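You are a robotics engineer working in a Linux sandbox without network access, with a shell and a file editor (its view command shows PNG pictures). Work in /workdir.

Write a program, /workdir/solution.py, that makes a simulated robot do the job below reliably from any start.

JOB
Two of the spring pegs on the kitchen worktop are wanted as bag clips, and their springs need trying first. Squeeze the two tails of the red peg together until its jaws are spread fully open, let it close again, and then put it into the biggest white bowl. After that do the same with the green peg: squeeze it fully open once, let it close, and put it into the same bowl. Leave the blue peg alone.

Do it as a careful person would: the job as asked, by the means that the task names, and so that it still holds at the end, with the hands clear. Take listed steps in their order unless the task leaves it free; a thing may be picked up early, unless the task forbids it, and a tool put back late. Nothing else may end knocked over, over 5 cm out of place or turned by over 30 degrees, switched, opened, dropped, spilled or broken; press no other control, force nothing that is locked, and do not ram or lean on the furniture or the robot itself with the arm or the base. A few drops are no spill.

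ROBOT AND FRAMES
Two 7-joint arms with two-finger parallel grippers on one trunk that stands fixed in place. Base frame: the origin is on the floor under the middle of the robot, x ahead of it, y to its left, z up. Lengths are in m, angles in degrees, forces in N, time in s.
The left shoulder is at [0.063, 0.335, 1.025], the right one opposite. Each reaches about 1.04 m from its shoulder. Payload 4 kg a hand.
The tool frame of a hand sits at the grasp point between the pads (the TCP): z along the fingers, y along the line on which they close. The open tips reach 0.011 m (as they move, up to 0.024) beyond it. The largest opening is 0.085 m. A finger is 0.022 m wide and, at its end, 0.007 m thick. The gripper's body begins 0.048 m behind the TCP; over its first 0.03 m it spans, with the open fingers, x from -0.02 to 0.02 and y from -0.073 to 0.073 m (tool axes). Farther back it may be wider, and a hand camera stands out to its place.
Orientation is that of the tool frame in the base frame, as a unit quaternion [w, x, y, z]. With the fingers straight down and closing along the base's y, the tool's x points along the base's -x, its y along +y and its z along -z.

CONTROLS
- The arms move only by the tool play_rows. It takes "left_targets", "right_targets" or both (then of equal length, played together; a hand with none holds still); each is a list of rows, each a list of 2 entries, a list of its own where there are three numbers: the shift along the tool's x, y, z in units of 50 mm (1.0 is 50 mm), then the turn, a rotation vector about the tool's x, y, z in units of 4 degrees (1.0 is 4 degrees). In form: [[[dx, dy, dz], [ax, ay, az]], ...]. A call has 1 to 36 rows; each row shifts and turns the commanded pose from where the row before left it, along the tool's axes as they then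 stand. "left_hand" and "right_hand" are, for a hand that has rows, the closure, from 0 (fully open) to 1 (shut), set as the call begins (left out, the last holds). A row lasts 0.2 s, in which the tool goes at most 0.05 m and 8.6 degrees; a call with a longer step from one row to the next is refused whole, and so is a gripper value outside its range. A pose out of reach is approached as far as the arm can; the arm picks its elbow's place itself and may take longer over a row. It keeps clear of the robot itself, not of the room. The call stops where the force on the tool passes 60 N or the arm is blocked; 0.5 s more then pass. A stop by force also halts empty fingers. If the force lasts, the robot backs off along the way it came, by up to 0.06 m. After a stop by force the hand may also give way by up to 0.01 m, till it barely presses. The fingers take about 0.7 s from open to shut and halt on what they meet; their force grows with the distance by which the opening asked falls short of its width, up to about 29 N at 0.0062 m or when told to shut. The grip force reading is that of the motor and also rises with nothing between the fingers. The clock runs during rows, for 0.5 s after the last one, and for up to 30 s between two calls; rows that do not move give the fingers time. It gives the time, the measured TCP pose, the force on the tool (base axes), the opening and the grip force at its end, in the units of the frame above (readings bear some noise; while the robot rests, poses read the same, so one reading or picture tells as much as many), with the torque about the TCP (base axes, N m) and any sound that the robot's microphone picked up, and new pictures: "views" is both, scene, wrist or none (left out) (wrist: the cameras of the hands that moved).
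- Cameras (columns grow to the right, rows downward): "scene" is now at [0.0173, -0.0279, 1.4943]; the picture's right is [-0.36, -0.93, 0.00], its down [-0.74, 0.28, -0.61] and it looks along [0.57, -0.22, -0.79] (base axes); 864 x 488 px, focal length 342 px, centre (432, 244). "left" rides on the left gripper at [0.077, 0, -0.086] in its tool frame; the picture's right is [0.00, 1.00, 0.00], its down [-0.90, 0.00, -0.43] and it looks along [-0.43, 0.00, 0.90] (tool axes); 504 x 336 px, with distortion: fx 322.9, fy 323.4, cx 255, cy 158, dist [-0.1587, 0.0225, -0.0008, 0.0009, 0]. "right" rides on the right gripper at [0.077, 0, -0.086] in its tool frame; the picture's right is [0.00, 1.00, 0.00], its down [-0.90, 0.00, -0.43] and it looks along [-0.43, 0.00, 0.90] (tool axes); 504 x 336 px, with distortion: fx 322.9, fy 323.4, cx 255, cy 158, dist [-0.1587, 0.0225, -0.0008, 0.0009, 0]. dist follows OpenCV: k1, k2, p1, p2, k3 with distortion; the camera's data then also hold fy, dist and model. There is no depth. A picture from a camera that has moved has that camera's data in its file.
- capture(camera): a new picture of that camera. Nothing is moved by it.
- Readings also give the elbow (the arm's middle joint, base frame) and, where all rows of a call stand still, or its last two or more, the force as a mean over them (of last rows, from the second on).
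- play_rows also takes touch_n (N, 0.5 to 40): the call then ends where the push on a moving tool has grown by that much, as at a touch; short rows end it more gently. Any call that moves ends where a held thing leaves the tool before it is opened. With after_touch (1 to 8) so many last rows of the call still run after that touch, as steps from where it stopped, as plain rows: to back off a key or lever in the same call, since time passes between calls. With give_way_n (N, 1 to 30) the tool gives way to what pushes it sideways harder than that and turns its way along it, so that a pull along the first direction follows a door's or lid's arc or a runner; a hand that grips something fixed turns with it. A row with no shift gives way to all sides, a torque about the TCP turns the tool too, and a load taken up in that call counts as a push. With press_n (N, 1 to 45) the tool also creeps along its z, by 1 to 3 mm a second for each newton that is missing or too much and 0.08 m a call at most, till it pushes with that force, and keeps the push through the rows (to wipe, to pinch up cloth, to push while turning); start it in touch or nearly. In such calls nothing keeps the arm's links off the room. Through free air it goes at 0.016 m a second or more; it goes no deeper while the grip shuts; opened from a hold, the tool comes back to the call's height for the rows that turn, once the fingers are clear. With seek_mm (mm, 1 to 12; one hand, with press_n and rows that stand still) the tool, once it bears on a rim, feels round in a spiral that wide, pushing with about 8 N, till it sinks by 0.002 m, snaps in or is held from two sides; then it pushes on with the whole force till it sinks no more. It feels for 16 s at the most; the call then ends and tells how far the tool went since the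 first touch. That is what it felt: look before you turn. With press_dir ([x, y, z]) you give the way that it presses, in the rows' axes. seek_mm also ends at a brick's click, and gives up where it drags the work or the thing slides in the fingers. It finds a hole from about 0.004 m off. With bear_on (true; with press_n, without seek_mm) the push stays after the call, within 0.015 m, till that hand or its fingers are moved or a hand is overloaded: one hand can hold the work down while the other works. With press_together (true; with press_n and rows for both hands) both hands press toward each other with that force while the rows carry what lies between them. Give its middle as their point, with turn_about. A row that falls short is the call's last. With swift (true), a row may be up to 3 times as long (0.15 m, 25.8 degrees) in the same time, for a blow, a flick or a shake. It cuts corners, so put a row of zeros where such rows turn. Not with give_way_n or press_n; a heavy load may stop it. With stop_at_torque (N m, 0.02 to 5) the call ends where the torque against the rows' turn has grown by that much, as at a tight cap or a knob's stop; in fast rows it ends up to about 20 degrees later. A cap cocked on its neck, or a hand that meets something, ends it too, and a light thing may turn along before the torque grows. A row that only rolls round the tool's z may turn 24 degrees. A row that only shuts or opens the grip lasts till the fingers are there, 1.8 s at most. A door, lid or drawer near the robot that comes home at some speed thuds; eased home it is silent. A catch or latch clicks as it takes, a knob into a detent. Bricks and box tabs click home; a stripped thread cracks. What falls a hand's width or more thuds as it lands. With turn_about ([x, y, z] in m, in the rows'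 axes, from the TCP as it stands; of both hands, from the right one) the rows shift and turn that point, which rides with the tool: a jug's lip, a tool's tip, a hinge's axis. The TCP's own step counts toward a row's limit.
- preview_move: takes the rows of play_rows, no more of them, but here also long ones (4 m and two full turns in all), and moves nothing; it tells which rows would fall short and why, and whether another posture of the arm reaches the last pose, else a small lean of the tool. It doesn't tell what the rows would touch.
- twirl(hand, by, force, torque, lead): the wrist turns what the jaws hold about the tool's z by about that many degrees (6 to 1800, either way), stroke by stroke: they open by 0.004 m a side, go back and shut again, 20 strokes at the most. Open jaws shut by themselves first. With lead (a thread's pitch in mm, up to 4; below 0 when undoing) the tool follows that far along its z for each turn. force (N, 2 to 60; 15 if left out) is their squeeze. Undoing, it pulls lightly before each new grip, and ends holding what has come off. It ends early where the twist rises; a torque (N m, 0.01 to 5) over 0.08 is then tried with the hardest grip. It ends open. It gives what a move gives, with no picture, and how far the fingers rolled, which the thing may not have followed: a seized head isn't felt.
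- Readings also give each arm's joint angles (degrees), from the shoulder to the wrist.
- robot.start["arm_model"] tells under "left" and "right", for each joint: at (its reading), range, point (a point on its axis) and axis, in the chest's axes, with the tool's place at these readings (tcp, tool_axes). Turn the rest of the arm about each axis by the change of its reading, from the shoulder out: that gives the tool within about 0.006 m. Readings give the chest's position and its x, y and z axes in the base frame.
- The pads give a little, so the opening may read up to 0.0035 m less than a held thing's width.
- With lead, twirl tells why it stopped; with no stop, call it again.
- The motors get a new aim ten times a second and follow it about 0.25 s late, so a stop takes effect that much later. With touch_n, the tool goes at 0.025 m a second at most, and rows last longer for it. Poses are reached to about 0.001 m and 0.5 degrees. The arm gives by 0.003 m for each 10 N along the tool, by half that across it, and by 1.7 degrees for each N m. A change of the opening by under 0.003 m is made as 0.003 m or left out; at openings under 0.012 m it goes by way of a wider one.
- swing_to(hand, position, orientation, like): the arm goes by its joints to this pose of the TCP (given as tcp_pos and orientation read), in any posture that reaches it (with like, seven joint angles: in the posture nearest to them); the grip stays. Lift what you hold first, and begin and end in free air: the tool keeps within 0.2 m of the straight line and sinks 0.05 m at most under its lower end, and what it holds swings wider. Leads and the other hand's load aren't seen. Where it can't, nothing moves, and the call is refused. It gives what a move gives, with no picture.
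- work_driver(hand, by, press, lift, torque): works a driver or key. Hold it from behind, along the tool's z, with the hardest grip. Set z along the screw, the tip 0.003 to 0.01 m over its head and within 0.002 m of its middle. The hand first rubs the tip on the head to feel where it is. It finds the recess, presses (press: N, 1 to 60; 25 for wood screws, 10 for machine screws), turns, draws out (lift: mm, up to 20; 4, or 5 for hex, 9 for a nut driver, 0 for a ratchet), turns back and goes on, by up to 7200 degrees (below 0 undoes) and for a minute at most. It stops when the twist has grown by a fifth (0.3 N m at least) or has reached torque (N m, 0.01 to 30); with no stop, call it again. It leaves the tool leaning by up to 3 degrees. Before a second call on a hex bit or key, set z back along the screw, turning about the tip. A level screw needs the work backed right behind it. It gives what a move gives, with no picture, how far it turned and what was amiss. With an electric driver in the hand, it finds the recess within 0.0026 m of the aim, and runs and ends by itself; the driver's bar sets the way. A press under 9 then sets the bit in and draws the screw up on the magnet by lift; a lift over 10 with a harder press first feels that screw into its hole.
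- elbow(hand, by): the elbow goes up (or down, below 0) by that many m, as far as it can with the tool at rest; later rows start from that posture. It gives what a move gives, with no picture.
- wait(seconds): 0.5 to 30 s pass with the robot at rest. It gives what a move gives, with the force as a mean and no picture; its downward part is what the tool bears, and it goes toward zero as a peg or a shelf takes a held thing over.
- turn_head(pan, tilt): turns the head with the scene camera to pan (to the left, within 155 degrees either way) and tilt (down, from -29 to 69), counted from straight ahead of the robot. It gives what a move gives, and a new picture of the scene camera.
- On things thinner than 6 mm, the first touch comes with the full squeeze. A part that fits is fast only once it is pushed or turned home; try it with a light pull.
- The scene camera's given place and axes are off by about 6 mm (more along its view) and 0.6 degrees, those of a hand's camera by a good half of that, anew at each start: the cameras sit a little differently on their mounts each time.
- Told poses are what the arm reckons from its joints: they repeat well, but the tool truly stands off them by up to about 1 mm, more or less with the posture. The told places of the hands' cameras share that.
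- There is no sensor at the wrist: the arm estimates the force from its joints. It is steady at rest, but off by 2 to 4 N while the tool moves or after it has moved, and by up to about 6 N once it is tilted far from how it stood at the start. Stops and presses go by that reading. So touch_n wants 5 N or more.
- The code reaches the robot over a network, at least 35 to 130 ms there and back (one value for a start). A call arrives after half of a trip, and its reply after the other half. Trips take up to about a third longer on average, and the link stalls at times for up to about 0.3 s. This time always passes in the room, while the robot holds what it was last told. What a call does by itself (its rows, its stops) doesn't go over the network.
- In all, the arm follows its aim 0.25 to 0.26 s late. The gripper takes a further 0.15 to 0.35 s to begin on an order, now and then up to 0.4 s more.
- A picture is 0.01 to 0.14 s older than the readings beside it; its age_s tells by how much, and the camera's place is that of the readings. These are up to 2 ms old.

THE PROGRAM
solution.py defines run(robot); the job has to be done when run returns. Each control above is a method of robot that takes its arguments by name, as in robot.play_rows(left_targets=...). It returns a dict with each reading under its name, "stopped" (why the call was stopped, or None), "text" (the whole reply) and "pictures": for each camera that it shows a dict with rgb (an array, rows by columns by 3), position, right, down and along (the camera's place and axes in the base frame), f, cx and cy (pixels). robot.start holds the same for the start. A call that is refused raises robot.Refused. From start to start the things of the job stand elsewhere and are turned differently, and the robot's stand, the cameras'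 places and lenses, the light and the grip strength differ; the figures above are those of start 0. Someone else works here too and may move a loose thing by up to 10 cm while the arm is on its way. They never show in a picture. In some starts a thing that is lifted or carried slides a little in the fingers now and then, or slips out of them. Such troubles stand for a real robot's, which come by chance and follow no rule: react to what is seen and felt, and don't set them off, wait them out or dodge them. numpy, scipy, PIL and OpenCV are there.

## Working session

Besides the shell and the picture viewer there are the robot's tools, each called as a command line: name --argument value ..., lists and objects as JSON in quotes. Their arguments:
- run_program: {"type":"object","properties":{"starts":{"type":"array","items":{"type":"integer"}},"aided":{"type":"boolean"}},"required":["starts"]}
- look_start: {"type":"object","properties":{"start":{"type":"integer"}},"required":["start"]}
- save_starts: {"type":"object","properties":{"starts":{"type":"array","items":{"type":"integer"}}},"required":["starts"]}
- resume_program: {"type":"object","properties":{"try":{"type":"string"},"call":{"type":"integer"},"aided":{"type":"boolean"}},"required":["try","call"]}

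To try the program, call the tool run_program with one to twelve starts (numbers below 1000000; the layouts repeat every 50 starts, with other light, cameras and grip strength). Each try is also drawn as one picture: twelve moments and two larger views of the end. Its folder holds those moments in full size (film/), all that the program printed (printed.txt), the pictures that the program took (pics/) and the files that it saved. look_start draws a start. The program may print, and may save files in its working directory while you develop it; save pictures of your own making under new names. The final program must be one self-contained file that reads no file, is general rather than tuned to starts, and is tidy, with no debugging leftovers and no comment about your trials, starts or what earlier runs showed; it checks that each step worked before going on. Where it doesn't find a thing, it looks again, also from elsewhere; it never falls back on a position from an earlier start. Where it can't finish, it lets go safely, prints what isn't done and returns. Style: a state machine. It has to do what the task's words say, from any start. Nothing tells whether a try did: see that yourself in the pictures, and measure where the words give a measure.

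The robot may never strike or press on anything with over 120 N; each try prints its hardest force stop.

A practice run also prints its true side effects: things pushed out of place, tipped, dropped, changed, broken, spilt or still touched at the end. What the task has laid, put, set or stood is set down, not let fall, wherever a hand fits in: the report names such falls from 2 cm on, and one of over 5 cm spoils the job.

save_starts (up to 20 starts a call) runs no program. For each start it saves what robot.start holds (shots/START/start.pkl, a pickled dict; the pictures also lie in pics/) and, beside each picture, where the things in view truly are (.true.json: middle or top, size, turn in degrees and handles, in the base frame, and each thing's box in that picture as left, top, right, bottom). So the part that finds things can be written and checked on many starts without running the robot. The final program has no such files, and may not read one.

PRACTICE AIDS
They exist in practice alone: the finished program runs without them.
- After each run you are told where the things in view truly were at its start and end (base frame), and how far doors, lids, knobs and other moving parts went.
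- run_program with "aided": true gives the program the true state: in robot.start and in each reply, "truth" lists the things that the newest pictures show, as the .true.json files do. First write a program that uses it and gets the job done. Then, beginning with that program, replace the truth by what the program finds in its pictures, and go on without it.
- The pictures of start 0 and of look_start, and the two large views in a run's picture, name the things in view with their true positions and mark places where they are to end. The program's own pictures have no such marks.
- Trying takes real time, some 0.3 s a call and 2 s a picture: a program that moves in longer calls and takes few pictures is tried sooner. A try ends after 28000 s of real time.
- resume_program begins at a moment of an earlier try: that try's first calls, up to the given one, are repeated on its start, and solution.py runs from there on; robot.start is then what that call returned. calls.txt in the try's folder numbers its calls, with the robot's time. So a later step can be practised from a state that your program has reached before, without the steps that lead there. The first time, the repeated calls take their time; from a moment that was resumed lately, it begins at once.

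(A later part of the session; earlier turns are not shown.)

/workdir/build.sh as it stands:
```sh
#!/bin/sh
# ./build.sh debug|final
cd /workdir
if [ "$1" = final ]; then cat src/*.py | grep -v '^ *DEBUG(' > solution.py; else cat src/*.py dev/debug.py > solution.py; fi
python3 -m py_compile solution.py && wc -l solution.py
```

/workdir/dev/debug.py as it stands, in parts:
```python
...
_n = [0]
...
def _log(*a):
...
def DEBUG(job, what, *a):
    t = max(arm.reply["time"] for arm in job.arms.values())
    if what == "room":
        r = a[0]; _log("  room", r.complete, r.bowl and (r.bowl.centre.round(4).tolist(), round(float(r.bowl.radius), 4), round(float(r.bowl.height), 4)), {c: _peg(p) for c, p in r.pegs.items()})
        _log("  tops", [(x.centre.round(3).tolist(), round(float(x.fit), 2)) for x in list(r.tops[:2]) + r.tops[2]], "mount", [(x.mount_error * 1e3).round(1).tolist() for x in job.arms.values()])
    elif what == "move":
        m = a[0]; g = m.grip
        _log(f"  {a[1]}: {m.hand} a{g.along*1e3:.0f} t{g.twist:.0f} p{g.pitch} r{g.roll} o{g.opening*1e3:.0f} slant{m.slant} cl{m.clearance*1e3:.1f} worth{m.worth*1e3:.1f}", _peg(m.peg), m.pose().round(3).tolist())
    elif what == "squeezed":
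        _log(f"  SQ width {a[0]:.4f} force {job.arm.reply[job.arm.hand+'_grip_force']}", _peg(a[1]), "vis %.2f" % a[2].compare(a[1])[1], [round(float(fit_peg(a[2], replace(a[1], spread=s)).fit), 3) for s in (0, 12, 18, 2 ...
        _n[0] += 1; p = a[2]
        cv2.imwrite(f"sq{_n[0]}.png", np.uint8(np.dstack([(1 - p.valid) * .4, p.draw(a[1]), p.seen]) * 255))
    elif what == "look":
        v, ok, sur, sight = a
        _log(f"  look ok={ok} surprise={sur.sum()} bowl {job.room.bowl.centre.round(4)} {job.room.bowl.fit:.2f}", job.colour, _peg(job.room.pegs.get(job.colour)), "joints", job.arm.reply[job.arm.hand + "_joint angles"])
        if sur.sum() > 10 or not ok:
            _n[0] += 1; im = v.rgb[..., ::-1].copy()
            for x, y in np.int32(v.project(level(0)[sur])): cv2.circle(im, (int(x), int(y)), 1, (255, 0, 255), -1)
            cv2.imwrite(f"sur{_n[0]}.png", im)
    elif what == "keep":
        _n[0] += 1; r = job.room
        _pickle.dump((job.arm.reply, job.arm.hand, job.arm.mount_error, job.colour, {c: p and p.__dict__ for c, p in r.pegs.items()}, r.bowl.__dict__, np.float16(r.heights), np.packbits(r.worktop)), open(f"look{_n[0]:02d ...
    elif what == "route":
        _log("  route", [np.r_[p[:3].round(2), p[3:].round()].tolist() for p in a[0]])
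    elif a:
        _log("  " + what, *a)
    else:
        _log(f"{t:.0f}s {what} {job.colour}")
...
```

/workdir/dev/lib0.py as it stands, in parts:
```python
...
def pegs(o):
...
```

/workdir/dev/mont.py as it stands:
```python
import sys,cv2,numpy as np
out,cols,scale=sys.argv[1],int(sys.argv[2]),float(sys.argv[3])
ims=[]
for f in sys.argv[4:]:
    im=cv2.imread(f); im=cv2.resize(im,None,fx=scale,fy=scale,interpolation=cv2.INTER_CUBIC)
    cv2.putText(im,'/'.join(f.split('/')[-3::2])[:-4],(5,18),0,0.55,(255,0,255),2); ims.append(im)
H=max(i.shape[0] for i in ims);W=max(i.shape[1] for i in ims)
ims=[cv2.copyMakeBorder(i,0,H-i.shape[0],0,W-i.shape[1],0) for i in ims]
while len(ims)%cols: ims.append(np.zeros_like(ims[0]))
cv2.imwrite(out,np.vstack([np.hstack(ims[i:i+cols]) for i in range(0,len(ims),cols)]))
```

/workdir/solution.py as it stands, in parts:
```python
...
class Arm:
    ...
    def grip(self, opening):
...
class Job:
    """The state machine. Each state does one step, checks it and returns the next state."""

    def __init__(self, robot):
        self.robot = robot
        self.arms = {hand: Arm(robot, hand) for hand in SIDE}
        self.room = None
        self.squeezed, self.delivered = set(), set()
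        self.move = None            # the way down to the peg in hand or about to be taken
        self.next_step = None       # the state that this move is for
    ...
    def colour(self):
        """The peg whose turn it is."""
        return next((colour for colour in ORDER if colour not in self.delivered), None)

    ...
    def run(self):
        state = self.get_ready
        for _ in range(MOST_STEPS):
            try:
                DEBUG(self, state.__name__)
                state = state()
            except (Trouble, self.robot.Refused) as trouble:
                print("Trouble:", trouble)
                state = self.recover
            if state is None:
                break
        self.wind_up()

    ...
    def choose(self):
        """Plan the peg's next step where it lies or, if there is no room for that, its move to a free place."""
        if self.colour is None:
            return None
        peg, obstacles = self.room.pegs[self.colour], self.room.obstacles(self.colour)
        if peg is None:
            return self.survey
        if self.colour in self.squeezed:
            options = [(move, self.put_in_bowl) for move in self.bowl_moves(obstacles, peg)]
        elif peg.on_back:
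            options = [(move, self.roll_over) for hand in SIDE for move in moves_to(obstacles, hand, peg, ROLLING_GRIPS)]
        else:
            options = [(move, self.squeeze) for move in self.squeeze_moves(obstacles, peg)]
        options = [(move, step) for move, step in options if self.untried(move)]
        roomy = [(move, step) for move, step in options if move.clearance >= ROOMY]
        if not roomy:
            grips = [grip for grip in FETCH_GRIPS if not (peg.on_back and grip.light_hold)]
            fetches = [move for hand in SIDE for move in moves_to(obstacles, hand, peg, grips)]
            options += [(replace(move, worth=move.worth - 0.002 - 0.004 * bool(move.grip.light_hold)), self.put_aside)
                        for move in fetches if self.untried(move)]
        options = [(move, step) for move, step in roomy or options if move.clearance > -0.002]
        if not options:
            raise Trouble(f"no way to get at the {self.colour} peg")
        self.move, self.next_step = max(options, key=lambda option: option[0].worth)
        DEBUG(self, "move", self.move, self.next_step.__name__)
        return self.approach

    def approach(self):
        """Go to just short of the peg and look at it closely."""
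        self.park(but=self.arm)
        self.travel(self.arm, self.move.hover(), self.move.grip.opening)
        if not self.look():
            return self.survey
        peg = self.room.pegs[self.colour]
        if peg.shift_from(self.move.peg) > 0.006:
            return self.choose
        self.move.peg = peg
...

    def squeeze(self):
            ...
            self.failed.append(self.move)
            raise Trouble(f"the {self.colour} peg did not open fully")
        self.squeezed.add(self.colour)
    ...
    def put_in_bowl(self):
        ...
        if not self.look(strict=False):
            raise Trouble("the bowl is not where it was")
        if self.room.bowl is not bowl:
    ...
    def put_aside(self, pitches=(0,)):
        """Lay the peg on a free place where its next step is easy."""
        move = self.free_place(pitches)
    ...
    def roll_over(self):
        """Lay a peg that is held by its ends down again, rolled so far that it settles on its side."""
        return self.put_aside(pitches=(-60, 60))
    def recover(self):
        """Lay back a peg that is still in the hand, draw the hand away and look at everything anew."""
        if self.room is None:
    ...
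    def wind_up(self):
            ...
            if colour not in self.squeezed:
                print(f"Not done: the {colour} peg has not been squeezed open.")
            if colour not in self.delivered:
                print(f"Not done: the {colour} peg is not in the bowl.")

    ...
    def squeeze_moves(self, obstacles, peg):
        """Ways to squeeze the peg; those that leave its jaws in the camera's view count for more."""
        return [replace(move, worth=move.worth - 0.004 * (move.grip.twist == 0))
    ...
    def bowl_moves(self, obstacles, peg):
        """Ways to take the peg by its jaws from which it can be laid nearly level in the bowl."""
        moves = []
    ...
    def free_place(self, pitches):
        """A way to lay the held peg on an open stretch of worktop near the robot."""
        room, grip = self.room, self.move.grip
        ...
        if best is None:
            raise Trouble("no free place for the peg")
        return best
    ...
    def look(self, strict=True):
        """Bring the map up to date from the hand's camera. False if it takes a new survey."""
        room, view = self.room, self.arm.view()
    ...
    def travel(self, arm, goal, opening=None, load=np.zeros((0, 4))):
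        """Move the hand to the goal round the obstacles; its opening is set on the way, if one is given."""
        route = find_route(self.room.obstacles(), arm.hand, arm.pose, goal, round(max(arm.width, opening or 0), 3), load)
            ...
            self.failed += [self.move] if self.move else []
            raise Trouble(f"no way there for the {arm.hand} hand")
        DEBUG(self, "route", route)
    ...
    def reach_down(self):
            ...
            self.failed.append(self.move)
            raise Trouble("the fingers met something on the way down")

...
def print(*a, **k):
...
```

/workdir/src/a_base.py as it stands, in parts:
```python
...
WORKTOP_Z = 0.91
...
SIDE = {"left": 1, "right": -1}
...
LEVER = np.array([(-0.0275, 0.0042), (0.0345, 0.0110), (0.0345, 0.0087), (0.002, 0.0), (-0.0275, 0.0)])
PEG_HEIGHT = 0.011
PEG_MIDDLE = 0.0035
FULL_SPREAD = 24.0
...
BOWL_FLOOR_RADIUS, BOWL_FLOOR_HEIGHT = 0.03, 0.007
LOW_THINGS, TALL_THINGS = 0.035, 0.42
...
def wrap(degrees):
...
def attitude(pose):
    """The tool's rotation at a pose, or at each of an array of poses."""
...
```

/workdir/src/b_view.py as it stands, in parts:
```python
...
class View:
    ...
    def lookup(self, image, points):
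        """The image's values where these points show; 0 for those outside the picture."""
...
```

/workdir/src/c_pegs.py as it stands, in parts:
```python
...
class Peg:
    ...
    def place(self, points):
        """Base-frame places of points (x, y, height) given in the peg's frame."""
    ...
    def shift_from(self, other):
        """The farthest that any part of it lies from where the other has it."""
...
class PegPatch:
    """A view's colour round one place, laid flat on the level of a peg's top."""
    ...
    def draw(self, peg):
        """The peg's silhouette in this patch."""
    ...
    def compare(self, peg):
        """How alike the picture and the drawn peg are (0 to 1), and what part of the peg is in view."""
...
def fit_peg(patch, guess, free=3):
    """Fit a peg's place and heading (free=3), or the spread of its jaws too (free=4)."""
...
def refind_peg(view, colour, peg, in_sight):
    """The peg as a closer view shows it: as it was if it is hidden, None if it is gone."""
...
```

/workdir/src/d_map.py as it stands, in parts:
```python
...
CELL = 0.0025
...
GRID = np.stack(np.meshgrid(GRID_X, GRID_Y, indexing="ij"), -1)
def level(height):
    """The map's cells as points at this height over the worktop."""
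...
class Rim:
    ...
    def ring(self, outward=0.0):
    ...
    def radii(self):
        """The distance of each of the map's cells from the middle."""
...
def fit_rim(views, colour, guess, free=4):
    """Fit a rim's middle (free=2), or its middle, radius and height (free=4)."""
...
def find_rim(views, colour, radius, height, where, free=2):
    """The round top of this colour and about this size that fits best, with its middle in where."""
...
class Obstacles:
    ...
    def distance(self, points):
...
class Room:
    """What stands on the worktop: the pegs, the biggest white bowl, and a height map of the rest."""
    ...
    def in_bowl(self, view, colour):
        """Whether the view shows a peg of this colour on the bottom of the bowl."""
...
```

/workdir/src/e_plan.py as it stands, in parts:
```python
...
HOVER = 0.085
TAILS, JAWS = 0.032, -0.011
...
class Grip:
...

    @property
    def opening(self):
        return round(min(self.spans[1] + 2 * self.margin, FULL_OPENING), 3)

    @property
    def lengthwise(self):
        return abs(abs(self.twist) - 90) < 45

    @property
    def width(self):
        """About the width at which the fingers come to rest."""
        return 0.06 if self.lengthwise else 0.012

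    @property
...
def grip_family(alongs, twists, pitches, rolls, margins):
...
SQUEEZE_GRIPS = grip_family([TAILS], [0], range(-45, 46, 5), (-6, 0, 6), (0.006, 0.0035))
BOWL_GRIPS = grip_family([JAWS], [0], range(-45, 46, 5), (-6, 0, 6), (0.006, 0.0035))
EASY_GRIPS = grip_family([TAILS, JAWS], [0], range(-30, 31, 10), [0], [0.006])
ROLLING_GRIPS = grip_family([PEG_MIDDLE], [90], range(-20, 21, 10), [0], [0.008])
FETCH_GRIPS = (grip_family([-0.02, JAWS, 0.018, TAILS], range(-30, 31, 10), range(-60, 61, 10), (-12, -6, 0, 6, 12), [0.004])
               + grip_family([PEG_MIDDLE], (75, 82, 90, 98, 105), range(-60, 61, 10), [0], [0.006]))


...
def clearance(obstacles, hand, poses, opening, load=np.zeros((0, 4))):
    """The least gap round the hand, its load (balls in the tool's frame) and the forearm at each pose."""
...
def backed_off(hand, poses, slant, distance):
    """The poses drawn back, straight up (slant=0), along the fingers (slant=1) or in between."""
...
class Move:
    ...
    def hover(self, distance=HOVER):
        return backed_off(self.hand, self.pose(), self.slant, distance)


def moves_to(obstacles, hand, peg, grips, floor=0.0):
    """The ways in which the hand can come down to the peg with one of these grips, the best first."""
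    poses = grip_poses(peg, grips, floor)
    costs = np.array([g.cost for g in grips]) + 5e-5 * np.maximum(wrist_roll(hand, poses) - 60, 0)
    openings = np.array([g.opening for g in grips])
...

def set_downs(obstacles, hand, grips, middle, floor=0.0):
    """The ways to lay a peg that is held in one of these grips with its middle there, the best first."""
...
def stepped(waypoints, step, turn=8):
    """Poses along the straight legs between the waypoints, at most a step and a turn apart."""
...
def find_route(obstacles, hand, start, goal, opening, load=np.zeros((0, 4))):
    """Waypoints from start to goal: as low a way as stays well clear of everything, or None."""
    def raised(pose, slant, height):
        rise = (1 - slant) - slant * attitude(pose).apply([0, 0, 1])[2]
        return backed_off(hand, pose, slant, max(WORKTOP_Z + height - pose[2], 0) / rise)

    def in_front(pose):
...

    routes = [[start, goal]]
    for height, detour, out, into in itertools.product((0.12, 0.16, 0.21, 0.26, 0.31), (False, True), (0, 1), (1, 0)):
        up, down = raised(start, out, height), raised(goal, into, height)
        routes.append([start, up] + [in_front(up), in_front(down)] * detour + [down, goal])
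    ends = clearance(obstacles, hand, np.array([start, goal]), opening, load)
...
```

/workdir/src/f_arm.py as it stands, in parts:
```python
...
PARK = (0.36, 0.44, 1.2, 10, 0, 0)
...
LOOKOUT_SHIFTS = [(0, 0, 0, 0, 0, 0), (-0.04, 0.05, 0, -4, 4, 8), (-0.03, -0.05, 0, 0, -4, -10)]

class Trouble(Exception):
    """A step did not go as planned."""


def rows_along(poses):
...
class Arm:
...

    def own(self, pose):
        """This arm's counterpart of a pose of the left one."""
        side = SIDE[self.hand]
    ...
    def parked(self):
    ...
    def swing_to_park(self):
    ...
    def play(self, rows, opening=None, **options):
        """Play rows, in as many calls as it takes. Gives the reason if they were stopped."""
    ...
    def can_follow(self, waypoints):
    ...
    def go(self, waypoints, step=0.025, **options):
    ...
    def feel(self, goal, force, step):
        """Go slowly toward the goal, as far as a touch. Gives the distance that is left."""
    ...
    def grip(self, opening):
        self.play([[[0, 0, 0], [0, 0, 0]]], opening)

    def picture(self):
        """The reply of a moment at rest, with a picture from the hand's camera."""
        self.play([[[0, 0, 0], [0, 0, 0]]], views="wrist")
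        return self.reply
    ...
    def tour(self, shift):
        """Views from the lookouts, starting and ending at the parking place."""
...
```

View /tmp/m.png

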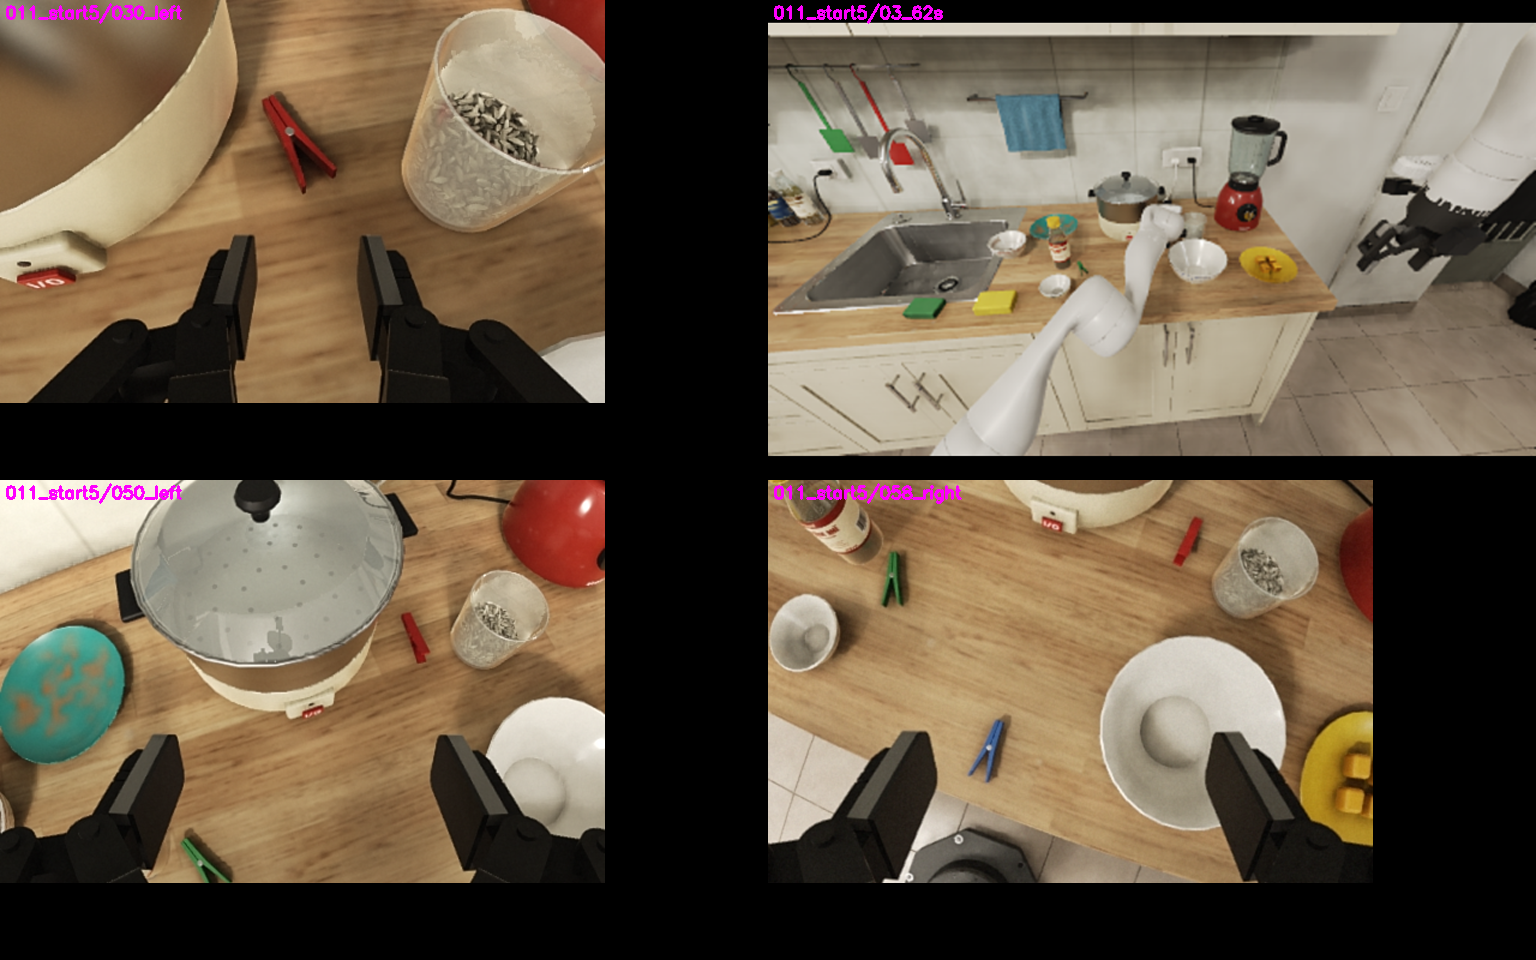

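```bash
cd /workdir && cp solution.py /tmp/sol_debug.py && cat src/a_base.py src/b_view.py src/c_pegs.py src/d_map.py src/e_plan.py src/f_arm.py > solution.py && cat >> solution.py <<'EOF'

def run(robot):
    arm = Arm(robot, "left")
    print(arm.pose, arm.width, robot.start["left_grip_force"])
    arm.picture()
    goal = backed_off("left", arm.pose, 1.0, 0.085)
    p0 = arm.pose
    for part in (0.1, 0.25, 0.5, 0.75, 1.0):
        st = arm.play(rows_along(stepped([arm.pose, p0 + part * (goal - p0)], 0.01)), views="wrist")
        print(part, st, arm.width, arm.reply["left_grip_force"], arm.reply["left_force"])
        if st: break
EOF
```

```text
(no output)
```

resume_program --try "011_start5" --call 24

```text
start 5: the program ran to its end; ended at 66 s after 2 calls; force stops 0; side effects: none; picture: runs/012_start5/film.png
truly, at the start (base frame, m): first peg lever middle [0.89, -0.133, 0.915], turned to -0.0 degrees (shut 0.0, open 24.0); clothes peg middle [0.892, -0.143, 0.915], turned -163.0 degrees; noodle bowl middle [0.671, -0.203, 0.946], turned 23.0 degrees; fifth peg lever middle [0.722, 0.145, 0.915], turned to -0.0 degrees (shut 0.0, open 24.0); clothes peg middle [0.724, 0.135, 0.915], turned -157.0 degrees; clothes peg middle [0.589, -0.036, 0.915], turned 180.0 degrees; fourth peg lever middle [0.591, -0.025, 0.915], turned to -0.0 degrees (shut 0.0, open 24.0); dipping dish middle [0.63, 0.2, 0.927], turned 180.0 degrees; dipping sauce bottle lid middle [0.75, 0.2, 1.073], turned -90.0 degrees; dish sponge middle [0.595, 0.35, 0.925]
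truly, at the end (base frame, m): first peg lever middle [0.891, -0.14, 0.916], turned to 2.2 degrees (shut 0.0, open 24.0); clothes peg middle [0.888, -0.15, 0.916], turned 174.0 degrees; noodle bowl middle [0.671, -0.203, 0.946], turned 23.0 degrees; fifth peg lever middle [0.722, 0.145, 0.915], turned to -0.0 degrees (shut 0.0, open 24.0); clothes peg middle [0.724, 0.135, 0.915], turned -157.0 degrees; rice cup middle [0.85, -0.23, 0.953], turned -167.0 degrees; steamer switch middle [0.827, -0.01, 0.945], slid to -0.0 (shut 0.0, open 0.002); electric steamer middle [0.937, -0.01, 0.953], turned -90.0 degrees; steamer tier middle [0.94, -0.01, 1.033], turned -90.0 degrees; steamer lid middle [0.94, -0.01, 1.099], turned -90.0 degrees; electric steamer cord middle [1.057, -0.157, 0.989]; blender cord middle [1.045, -0.295, 0.991]; blender speed dial middle [0.857, -0.42, 0.995], turned to 0.0 degrees (shut 0.0, open 120.0); blender middle [0.95, -0.42, 0.985], turned -90.0 degrees; electric steamer plug middle [1.1, -0.197, 1.1], turned -90.0 degrees; mango cube middle [0.7, -0.412, 0.925], turned -169.0 degrees
truly, parts that move: first peg lever turns from 0 (shut) to 24 (open) degrees: -0 at the start, -0 to 8.9 on the way, 2.2 at the end; fifth peg lever turns from 0 (shut) to 24 (open) degrees: -0 at the start, -0 to -0 on the way, -0 at the end; fourth peg lever turns from 0 (shut) to 24 (open) degrees: -0 at the start, -0 to -0 on the way, -0 at the end; steamer switch slides from 0 (shut) to 2 (open) mm: -0 at the start, -0 to -0 on the way, -0 at the end; blender speed dial turns from 0 (shut) to 120 (open) degrees: 0 at the start, 0 to 0 on the way, 0 at the end
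[  0.8541      -0.1412       0.9361      49.08482189  -9.95463754
 -11.5345061 ] 0.0176 8.7
0.1 stopped in row 1 (left hand): the held thing left the tool; the commanded pose is now the measured one 0.0203 5.9 [-3.5, -1.0, -0.5]
```

```bash
cd /workdir && python3 dev/mont.py /tmp/m.png 2 1.4 $(ls runs/012_start5/pics/*_left.png | tail -2); python3 - <<'EOF'
s=open('/workdir/solution.py').read()
s=s[:s.index('def run(robot)')]+'''def run(robot):
    arm = Arm(robot, "left")
    print(arm.pose, arm.width, robot.start["left_grip_force"])
    for w in (0.014,):
        arm.grip(w); print(w, arm.width, arm.reply["left_grip_force"], arm.reply["stopped"])
        arm.picture(); print(w, arm.width, arm.reply["left_grip_force"], arm.reply["stopped"])
    goal = backed_off("left", arm.pose, 1.0, 0.085)
    p0 = arm.pose
    for part in (0.1, 0.25, 0.5, 1.0):
        st = arm.play(rows_along(stepped([arm.pose, p0 + part * (goal - p0)], 0.01)), views="wrist")
        print(part, st, arm.width, arm.reply["left_grip_force"], arm.reply["left_force"])
'''
open('/workdir/solution.py','w').write(s)
EOF
```

```text
(no output)
```

View /tmp/m.png

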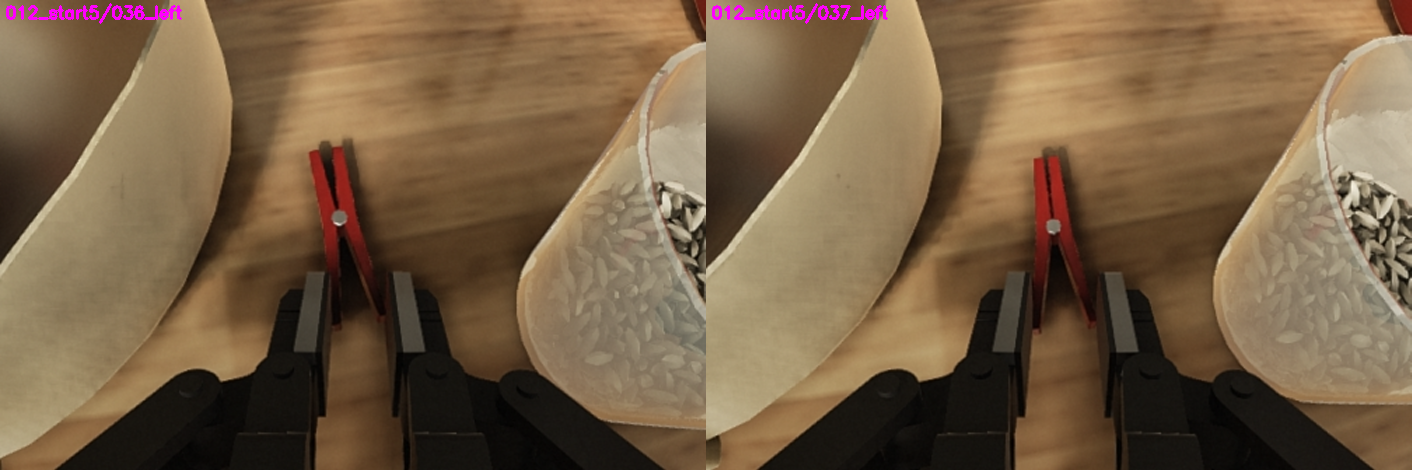

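resume_program --try "011_start5" --call 23

```text
start 5: the program ran to its end; ended at 72 s after 6 calls; force stops 0; side effects: peg is still touched; peg lever is still touched; picture: runs/013_start5/film.png
truly, at the start (base frame, m): first peg lever middle [0.89, -0.133, 0.915], turned to -0.0 degrees (shut 0.0, open 24.0); clothes peg middle [0.892, -0.143, 0.915], turned -163.0 degrees; noodle bowl middle [0.671, -0.203, 0.946], turned 23.0 degrees; fifth peg lever middle [0.722, 0.145, 0.915], turned to -0.0 degrees (shut 0.0, open 24.0); clothes peg middle [0.724, 0.135, 0.915], turned -157.0 degrees; clothes peg middle [0.589, -0.036, 0.915], turned 180.0 degrees; fourth peg lever middle [0.591, -0.025, 0.915], turned to -0.0 degrees (shut 0.0, open 24.0); dipping dish middle [0.63, 0.2, 0.927], turned 180.0 degrees; dipping sauce bottle lid middle [0.75, 0.2, 1.073], turned -90.0 degrees; dish sponge middle [0.595, 0.35, 0.925]
truly, at the end (base frame, m): first peg lever middle [0.836, -0.133, 0.967], turned to 13.1 degrees (shut 0.0, open 24.0); clothes peg middle [0.831, -0.142, 0.967], turned 160.0 degrees; noodle bowl middle [0.671, -0.203, 0.946], turned 23.0 degrees; clothes peg middle [0.724, 0.135, 0.915], turned -157.0 degrees; rice cup middle [0.85, -0.23, 0.953], turned -167.0 degrees; steamer switch middle [0.827, -0.01, 0.945], slid to -0.0 (shut 0.0, open 0.002); steamer tier middle [0.94, -0.01, 1.033], turned -90.0 degrees; electric steamer middle [0.937, -0.01, 0.953], turned -90.0 degrees; steamer lid middle [0.94, -0.01, 1.099], turned -90.0 degrees; electric steamer cord middle [1.057, -0.157, 0.989]; blender speed dial middle [0.857, -0.42, 0.995], turned to 0.0 degrees (shut 0.0, open 120.0); blender cord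 middle [1.045, -0.295, 0.991]; mango cube middle [0.7, -0.412, 0.925], turned -169.0 degrees; mango cube middle [0.662, -0.414, 0.925], turned -171.0 degrees; dipping sauce bottle middle [0.75, 0.2, 0.994], turned -90.0 degrees; mango plate middle [0.68, -0.43, 0.919], turned 171.0 degrees
truly, parts that move: first peg lever turns from 0 (shut) to 24 (open) degrees: -0 at the start, -0 to 13.1 on the way, 13.1 at the end; fifth peg lever turns from 0 (shut) to 24 (open) degrees: -0 at the start, -0 to -0 on the way, -0 at the end; fourth peg lever turns from 0 (shut) to 24 (open) degrees: -0 at the start, -0 to -0 on the way, -0 at the end; steamer switch slides from 0 (shut) to 2 (open) mm: -0 at the start, -0 to -0 on the way, -0 at the end; blender speed dial turns from 0 (shut) to 120 (open) degrees: 0 at the start, 0 to 0 on the way, 0 at the end
[  0.8541      -0.1409       0.9348      48.88981214 -10.39143656
 -12.03787295] 0.0368 0.0
0.014 0.0168 7.8 stopped in row 1 (left hand): the held thing left the tool; the commanded pose is now the measured one
0.014 0.0173 7.3 stopped in row 1 (left hand): the held thing left the tool; the commanded pose is now the measured one
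0.1 stopped in row 1 (left hand): the held thing left the tool; the commanded pose is now the measured one 0.0144 7.6 [-4.1, -0.5, -2.4]
0.25 None 0.0141 8.2 [-2.7, 0.0, -2.2]
0.5 None 0.0141 8.8 [-3.0, 0.1, -3.2]
1.0 None 0.0141 8.3 [-3.3, 0.2, -2.2]
```

```bash
cd /workdir && python3 - <<'EOF'
import re
def sub(path, old, new, n=1):
    s=open(path).read(); assert s.count(old)>=1, (path, old); open(path,'w').write(s.replace(old,new) if n==0 else s.replace(old,new,n))
P='src/e_plan.py'
sub(P,'''    @property
    def light_hold(self):
        """The opening that holds a peg by its tails and leaves it mostly shut; None for a firm grip."""
        if self.along > 0 and not self.lengthwise:
            return 2 * np.interp(self.along + 0.01, *LEVER[:2].T) - 0.004
        return None

    @property
    def cost(self):
        """What it is less sure than a straight grip from above, in metres of clearance."""
        askew = abs((self.twist + 45) % 90 - 45)
        return (1e-4 * abs(self.pitch) + 4e-4 * abs(self.roll) + 1.5e-4 * askew
''','''    @property
    def askew(self):
        return abs((self.twist + 45) % 90 - 45)

    @property
    def cost(self):
        """What it is less sure than a straight grip from above, in metres of clearance."""
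        return (1e-4 * abs(self.pitch) + 4e-4 * abs(self.roll) + 1.5e-4 * self.askew
''')
sub(P,'''FETCH_GRIPS = (grip_family([-0.02, JAWS, 0.018, TAILS], range(-30, 31, 10), range(-60, 61, 10), (-12, -6, 0, 6, 12), [0.004])
               + grip_family([PEG_MIDDLE], (75, 82, 90, 98, 105), range(-60, 61, 10), [0], [0.006]))
''','''AWKWARD = range(-30, 31, 10), range(-60, 61, 10), (-12, -6, 0, 6, 12), [0.004]
TAIL_GRIPS = grip_family([TAILS], *AWKWARD)
FETCH_GRIPS = (grip_family([-0.02, JAWS], *AWKWARD)
               + grip_family([PEG_MIDDLE], (75, 82, 90, 98, 105), range(-60, 61, 10), [0], [0.006]))
''')
sub(P,'''    routes = [[start, goal]]
    for height, detour, out, into in itertools.product((0.12, 0.16, 0.21, 0.26, 0.31), (False, True), (0, 1), (1, 0)):
''','''    routes = [[start, goal]]
    detours = (False,) if len(load) else (False, True)
    for height, detour, out, into in itertools.product((0.12, 0.16, 0.21, 0.26, 0.31), detours, (0, 1), (1, 0)):
''')
sub(P,'''    """Waypoints from start to goal: as low a way as stays well clear of everything, or None."""
''','''    """Waypoints from start to goal: as low a way as stays well clear of everything, or None.

    An empty hand may go round by the front of the worktop; a load stays over it.
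    """
''')
P='src/f_arm.py'
sub(P,'''    def own(self, pose):
''','''    def holds(self, width):
        """Whether the fingers bear on something of about this width."""
        return abs(self.width - width) < 0.006 and self.reply[self.hand + "_grip_force"] > 3

    def own(self, pose):
''')
sub(P,'''        self.play([[[0, 0, 0], [0, 0, 0]]], opening)
''','''        """Drive the fingers to the opening; a peg that turns between them may interrupt that."""
        for _ in range(4):
            if not self.play([REST], opening):
                break
''')
sub(P,'''        self.play([[[0, 0, 0], [0, 0, 0]]], views="wrist")''','''        self.play([REST], views="wrist")''')
sub(P,'''

class Trouble''','''REST = [[0, 0, 0], [0, 0, 0]]


class Trouble''')
EOF
cat > src/g_job.py <<'EOF'


# ------------------------------------------------------------------------------------- the job

ORDER = ("red", "green")
ROOMY, TIGHTEST = 0.007, -0.006     # clearances round the hand
SQUEEZED_WIDTH = 0.005, 0.0115      # the fingers' opening with both tails together
HALF_SQUEEZED_WIDTH = 0.014
BOWL_HOVER = 0.11
MOST_STEPS, MOST_SETBACKS = 120, 7


class Job:
    """The state machine. Each state does one step, checks it and returns the next state."""

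    def __init__(self, robot):
        self.robot = robot
        self.arms = {hand: Arm(robot, hand) for hand in SIDE}
        self.room = None
        self.view = None            # the last close look
        self.squeezed, self.delivered = set(), set()
        self.move = None            # the way down to the peg in hand or about to be taken
        self.next_step = None       # the state that this move is for
        self.holding = False
        self.failed = []            # moves that did not work
        self.just_surveyed = False
        self.setbacks = 0           # surveys since the last step that brought the job on

    @property
    def colour(self):
        """The peg whose turn it is."""
        return next((colour for colour in ORDER if colour not in self.delivered), None)

    @property
    def arm(self):
        return self.arms[self.move.hand]

    def run(self):
        state = self.get_ready
        for _ in range(MOST_STEPS):
            try:
                DEBUG(self, state.__name__)
                state = state()
            except (Trouble, self.robot.Refused) as trouble:
                print("Trouble:", trouble)
                state = self.survey if state == self.recover else self.recover
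            if state is None:
                break
        self.wind_up()

    # States

    def get_ready(self):
        for arm in self.arms.values():
            arm.swing_to_park()
        return self.survey

    def survey(self):
        """Map the worktop, each time from other places, until the peg and the bowl are found."""
        if self.setbacks > MOST_SETBACKS:
            return None
        shift = LOOKOUT_SHIFTS[self.setbacks % len(LOOKOUT_SHIFTS)]
        self.setbacks += 1
        self.park()
        views = [view for arm in self.arms.values() for view in arm.tour(shift)]
        room = Room(views)
        DEBUG(self, "room", room, views)
        if not room.complete:
            return self.survey
        self.room, self.just_surveyed = room, True
        self.delivered = {colour for colour in self.squeezed if sum(room.in_bowl(v, colour) for v in views) >= 2}
        for colour in self.delivered:
            room.pegs[colour] = None
        return self.choose

    def choose(self):
        """Plan the peg's next step where it lies or, if there is no room for that, its move to a free place."""
        if self.colour is None:
            return None
        peg = self.room.pegs[self.colour]
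        if peg is None:
            return self.survey
        obstacles = self.room.obstacles(self.colour)
        to_squeeze = self.colour not in self.squeezed
        if not to_squeeze:
            options = self.offer(self.bowl_moves(obstacles, peg), self.put_in_bowl)
        elif peg.on_back:
            options = self.offer(both_hands(obstacles, peg, ROLLING_GRIPS), self.roll_over)
        else:
            options = self.offer(self.squeeze_moves(obstacles, peg), self.squeeze)
        roomy = [(move, step) for move, step in options if move.clearance >= ROOMY]
        if not roomy:
            options += self.offer(both_hands(obstacles, peg, FETCH_GRIPS), self.put_aside, handicap=0.002)
            step = self.squeeze if to_squeeze and not peg.on_back else self.put_aside
            options += self.offer(both_hands(obstacles, peg, TAIL_GRIPS), step, handicap=0.006 if to_squeeze else 0.015)
        if not options:
            self.failed.clear()
            raise Trouble(f"no way to get at the {self.colour} peg")
        self.move, self.next_step = max(roomy or options, key=lambda option: option[0].worth)
        DEBUG(self, "move", self.move, self.next_step.__name__)
        return self.approach

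    def approach(self):
        """Go to just short of the peg and look at it closely."""
        self.park(but=self.arm)
        self.travel(self.arm, self.move.hover(), self.move.grip.opening)
        if not self.look():
            return self.survey
        peg = self.room.pegs[self.colour]
        if peg.shift_from(self.move.peg) > 0.006:
            return self.choose
        self.move.peg = peg
        return self.reach_down

    def reach_down(self):
        """Lower the open fingers round the peg and see that it is between them."""
        self.just_surveyed = False
        left = self.arm.feel(self.move.pose(), force=8, step=0.004)
        DEBUG(self, "down", left, self.arm.reply["stopped"])
        if left > 0.003:
            self.reject("the fingers met something on the way down")
        patch = PegPatch(self.arm.view(), self.colour, self.move.peg.pivot)
        seen = fit_peg(patch, self.move.peg)
        DEBUG(self, "patch", "between", seen, patch)
        if seen.fit < 0.65 or seen.shift_from(self.move.peg) > 0.008:
            self.reject(f"the {self.colour} peg is not between the fingers")
        return self.squeeze if self.next_step == self.squeeze else self.pick_up

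    def squeeze(self):
        """Squeeze the tails together; their width and, where they show, the jaws tell that it is fully open."""
        self.arm.grip(0.0)
        spread = self.jaw_spread(FULL_SPREAD)
        if not SQUEEZED_WIDTH[0] < self.arm.width < SQUEEZED_WIDTH[1] or (spread or FULL_SPREAD) < 0.6 * FULL_SPREAD:
            self.reject(f"the {self.colour} peg did not open fully")
        self.squeezed.add(self.colour)
        self.setbacks = 0
        if self.move.grip.askew or self.boxed_in():
            self.next_step = self.put_aside
            return self.lift
        return self.let_close

    def let_close(self):
        self.arm.grip(self.move.grip.opening)
        self.arm.go([self.move.hover()], step=0.01)
        return self.check_closed

    def check_closed(self):
        """The peg is found again only if it has the shape of a shut one."""
        return self.choose if self.look() else self.survey

    def pick_up(self):
        """Close the fingers; tails whose spring has been tried are pressed only half way."""
        grip = self.move.grip
        by_tails = grip.along == TAILS and not self.move.peg.on_back
        self.arm.grip(HALF_SQUEEZED_WIDTH if by_tails else max(grip.width - 0.012, 0.0))
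        DEBUG(self, "gripped", self.arm.width, self.arm.reply[self.arm.hand + "_grip_force"])
        if not self.arm.holds(grip.width):
            self.reject(f"the fingers did not get hold of the {self.colour} peg")
        return self.lift

    def lift(self):
        self.holding = True
        self.arm.go([self.move.hover()], step=0.01)
        self.check_hold()
        self.room.pegs[self.colour] = None
        return self.next_step

    def put_in_bowl(self):
        grip, bowl = self.move.grip, self.room.bowl
        grips = [replace(grip, pitch=grip.pitch + tilt, roll=0, margin=0.008) for tilt in range(-15, 16, 5)]
        moves = set_downs(self.room.obstacles(), self.move.hand, grips, bowl.centre, BOWL_FLOOR_HEIGHT)
        if not moves:
            return self.put_aside
        move = max(moves, key=lambda m: m.worth - 2e-4 * abs(m.grip.pitch - grip.pitch))
        DEBUG(self, "move", move, "down")
        self.carry(move.hover(BOWL_HOVER))
        if not self.look(strict=False):
            raise Trouble("the bowl is not where it was")
        if self.room.bowl is not bowl or not self.lay_down(move, BOWL_HOVER):
            return self.put_in_bowl
        return self.check_bowl

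    def check_bowl(self):
        """See that this peg lies in the bowl, and the one before it too."""
        wanted = self.delivered | {self.colour}
        if not (self.look(strict=False) and all(self.room.in_bowl(self.view, colour) for colour in wanted)):
            return self.survey
        self.delivered, self.setbacks = wanted, 0
        return self.choose

    def put_aside(self, pitches=(0,)):
        """Lay the peg on a free place where its next step is easy."""
        move = self.free_place(pitches)
        DEBUG(self, "move", move, "aside")
        self.carry(move.hover())
        agrees = self.look()
        if clearance(self.room.obstacles(), move.hand, move.pose()[None], move.grip.opening)[0] < 0.003:
            return self.next_step
        if not self.lay_down(move, HOVER):
            raise Trouble("something is in the way on the free place")
        self.room.pegs[self.colour] = replace(move.peg, on_back=self.move.peg.on_back and not any(pitches))
        return self.choose if self.look() and agrees else self.survey

    def roll_over(self):
        """Lay a peg that is held by its ends down again, rolled so far that it settles on its side."""
        return self.put_aside(pitches=(-60, 60))

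    def recover(self):
        """Lay back a peg that is still in the hand, draw the hand away and look at everything anew."""
        if self.room is None:
            return self.get_ready
        if self.move:
            self.let_go()
        return self.survey

    def wind_up(self):
        for step in (self.let_go, self.park) if self.move else ():
            try:
                step()
            except (Trouble, self.robot.Refused) as trouble:
                print("Trouble:", trouble)
        for colour in ORDER:
            if colour not in self.squeezed:
                print(f"Not done: the {colour} peg has not been squeezed open.")
            if colour not in self.delivered:
                print(f"Not done: the {colour} peg is not in the bowl.")

    # Choosing

    def offer(self, moves, step, handicap=0.0):
        """Pair with a step those of the moves that fit in and have not failed before."""
        return [(replace(move, worth=move.worth - handicap), step) for move in moves
                if move.clearance > TIGHTEST and not any(move.resembles(other) for other in self.failed)]

    def reject(self, why):
        self.failed.append(self.move)
        raise Trouble(why)

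    def squeeze_moves(self, obstacles, peg):
        """Ways to squeeze the peg; those that leave its jaws in the camera's view count for more."""
        return [replace(move, worth=move.worth - 0.004 * (move.grip.twist == 0))
                for move in both_hands(obstacles, peg, SQUEEZE_GRIPS)]

    def boxed_in(self):
        """Whether the peg, if let go here, could be taken again by its tails only."""
        moves = both_hands(self.room.obstacles(self.colour), self.move.peg, FETCH_GRIPS)
        return all(move.clearance < ROOMY for move in moves)

    def bowl_moves(self, obstacles, peg):
        """Ways to take the peg by its jaws from which it can be laid nearly level in the bowl."""
        moves = []
        grips = [g for g in BOWL_GRIPS if g.roll == 0 and g.margin == 0.006]
        for hand in SIDE:
            downs = {}
            for down in reversed(set_downs(obstacles, hand, grips, self.room.bowl.centre, BOWL_FLOOR_HEIGHT)):
                downs[down.grip.twist, down.grip.pitch] = down.worth
            for move in moves_to(obstacles, hand, peg, BOWL_GRIPS):
                worths = [downs[key] - 2e-4 * abs(tilt) for tilt in range(-10, 11, 5)
                          if (key := (move.grip.twist, move.grip.pitch + tilt)) in downs]
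                if worths:
                    moves.append(replace(move, worth=move.worth + max(worths) - 0.02))
        return moves

    def free_place(self, pitches):
        """A way to lay the held peg on an open stretch of worktop near the robot."""
        room, grip = self.room, self.move.grip
        obstacles = room.obstacles()
        free = np.minimum(obstacles.plans[..., 0], ndimage.distance_transform_edt(room.worktop) * CELL)
        tall = obstacles.distance(level(0.05))
        far = room.bowl.radii() + 2 * abs(GRID[..., 0] - GRID[room.worktop, 0].min() - 0.13)
        merit = np.where(free > 0.042, np.minimum(free, 0.06) + 0.5 * np.minimum(tall, 0.09) - 0.1 * far, -np.inf)
        laid = [replace(grip, twist=90.0 * round(grip.twist / 90), pitch=grip.pitch + pitch, roll=0, margin=0.008)
                for pitch in pitches if abs(grip.pitch + pitch) <= 60]
        best, most = None, -np.inf
        for _ in range(6):
            middle = GRID[np.unravel_index(merit.argmax(), merit.shape)]
            if merit.max() == -np.inf:
                break
            merit[np.linalg.norm(GRID - middle, axis=-1) < 0.04] = -np.inf
            downs = {id(move.peg): move for move in reversed(set_downs(obstacles, self.move.hand, laid, middle))}
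            for down in downs.values():
                worth = down.worth + sum(max((m.worth for m in both_hands(obstacles, down.peg, grips)), default=-0.03)
                                         for grips in EASY_GRIPS)
                if worth > most:
                    best, most = down, worth
            if most > 0.045:
                break
        if best is None:
            raise Trouble("no free place for the peg")
        return best

    # Looking

    def look(self, strict=True):
        """Bring the map up to date from the hand's camera. False if it takes a new survey."""
        room, view = self.room, self.arm.view()
        DEBUG(self, "keep")
        self.view, agrees = view, True
        if view.lookup(view.unhidden, room.bowl.ring()).mean() > 0.3:
            bowl = fit_rim([view], "white", room.bowl, free=2)
            if bowl.fit < 0.5:
                bowl = find_rim([view], "white", bowl.radius, bowl.height, room.bowl.radii() < 0.13)
            agrees = bowl.fit > 0.5
            if agrees and np.linalg.norm(bowl.centre - room.bowl.centre) > 0.007:
                room.bowl = bowl
        in_sight = room.in_sight(view)
        for colour, peg in room.pegs.items():
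            if peg:
                seen = refind_peg(view, colour, peg, in_sight)
                room.pegs[colour] = seen or peg
                agrees &= bool(seen) or colour != self.colour
        surprises = room.surprises(view, in_sight)
        DEBUG(self, "look", view, agrees, surprises, in_sight)
        if strict and surprises.sum() > 25:
            room.heights = np.maximum(room.heights, surprises * LOW_THINGS)
            return agrees and self.just_surveyed
        return agrees

    def jaw_spread(self, about):
        """The angle between the jaws of the peg between the fingers; None where the hand hides them."""
        patch = PegPatch(self.arm.view(), self.colour, self.move.peg.pivot)
        peg = fit_peg(patch, replace(self.move.peg, spread=0.7 * about), free=4)
        DEBUG(self, "patch", "spread", peg, patch)
        return peg.spread if patch.compare(peg)[1] > 0.7 and not self.move.grip.askew else None

    # Moving

    def travel(self, arm, goal, opening=None, load=np.zeros((0, 4))):
        """Move the hand to the goal round the obstacles; its opening is set on the way, if one is given."""
        route = find_route(self.room.obstacles(), arm.hand, arm.pose, goal, round(max(arm.width, opening or 0), 3), load)
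        if route is None or not arm.can_follow(route):
            self.failed += [self.move] if self.move else []
            raise Trouble(f"no way there for the {arm.hand} hand")
        DEBUG(self, "route", route)
        arm.go(route, opening=opening)

    def park(self, but=None):
        for arm in self.arms.values():
            if arm is not but and not arm.parked():
                self.travel(arm, arm.own(PARK))

    def check_hold(self):
        if not self.arm.holds(self.move.grip.width):
            raise Trouble(f"the {self.colour} peg is no longer in the hand")

    def carry(self, goal):
        pose = self.move.pose()
        peg = self.move.peg.place([(x, 0, PEG_HEIGHT / 2) for x in (-0.022, 0.003, 0.028)])
        load = np.c_[attitude(pose).inv().apply(peg - pose[:3]), np.full(3, 0.009)]
        self.travel(self.arm, goal, load=load)
        self.check_hold()

    def lay_down(self, move, hover):
        """Lower the peg to a touch and let go. False if the touch came far too soon: then it stays in the hand."""
        left = self.arm.feel(move.pose(), force=6, step=0.004)
        DEBUG(self, "down", left, self.arm.reply["stopped"], self.arm.width)
        if left < 0.028:
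            self.arm.grip(move.grip.opening)
            self.holding = False
        self.arm.go([move.hover(hover)], step=0.01)
        return not self.holding

    def let_go(self):
        arm, grip = self.arm, self.move.grip
        if self.holding and arm.holds(grip.width):
            self.travel(arm, self.move.hover())
            arm.feel(self.move.pose(), force=6, step=0.003)
        self.holding = False
        if arm.pose[2] < WORKTOP_Z + 0.07:
            arm.grip(max(grip.opening, arm.width))
            arm.go([backed_off(arm.hand, arm.pose, self.move.slant, HOVER)], step=0.01)


def run(robot):
    Job(robot).run()
EOF
python3 - <<'EOF'
def sub(path, old, new):
    s=open(path).read(); assert s.count(old)>=1, (path, old); open(path,'w').write(s.replace(old,new,1))
P='/workdir/src/e_plan.py'
sub(P,'EASY_GRIPS = grip_family([TAILS, JAWS], [0], range(-30, 31, 10), [0], [0.006])','EASY_GRIPS = [grip_family([along], [0], range(-30, 31, 10), [0], [0.006]) for along in (TAILS, JAWS)]')
sub(P,'''        return backed_off(self.hand, self.pose(), self.slant, distance)
''','''        return backed_off(self.hand, self.pose(), self.slant, distance)

    def resembles(self, other):
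        mine, its = self.grip, other.grip
        return (self.hand == other.hand and mine.along == its.along and abs(wrap(mine.twist - its.twist)) < 15
                and abs(mine.pitch - its.pitch) < 12 and self.peg.shift_from(other.peg) < 0.01)
''')
sub(P,'''def set_downs(''','''def both_hands(obstacles, peg, grips):
    return [move for hand in SIDE for move in moves_to(obstacles, hand, peg, grips)]


def set_downs(''')
P='/workdir/dev/debug.py'
s=open(P).read()
a=s.index('    elif what == "squeezed":'); b=s.index('    elif what == "look":')
s=s[:a]+'''    elif what == "patch":
        _n[0] += 1; p = a[2]
        _log(f"  {a[0]}#{_n[0]} w {job.arm.width:.4f} f {job.arm.reply[job.arm.hand+'_grip_force']} spr {a[1].spread:.1f} fit {a[1].fit:.2f} vis {p.compare(a[1])[1]:.2f} shift {replace(a[1], spread=0).shift_from(job.move.peg)*1e3:.1f}")
        cv2.imwrite(f"sq{_n[0]}.png", np.uint8(np.dstack([(1 - p.valid) * .4, p.draw(a[1]), p.seen]) * 255))
'''+s[b:]
s=s.replace('_log("  " + what, *a)','_log("  " + what, *[round(float(x), 4) if isinstance(x, float) else x[:60] if isinstance(x, str) else x for x in a])')
open(P,'w').write(s)
EOF
cat > dev/sum.sh <<'EOF'
#!/bin/sh
# short log of runs
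for r in "$@"; do echo "=== $r"; grep -v -e '^  route' -e '^  tops' -e '^  room' -e ' choose ' -e ' approach ' -e ' reach_down ' -e ' lift ' -e ' check_' -e ' let_close ' -e 'get_ready' -e 's pick_up' -e 's squeeze' $r/log.txt | sed 's/ joints.*//; s/ spr 0.0//; s/ \[[-0-9., e]*\]$//; s/stopped in row [0-9]* ([a-z]* hand): //; s/bowl \[.*\] //; s/look ok=True surprise=/L/' | cut -c1-${W:-150} | head -${N:-60}; done
EOF
./build.sh debug
```

```text
1313 solution.py
```

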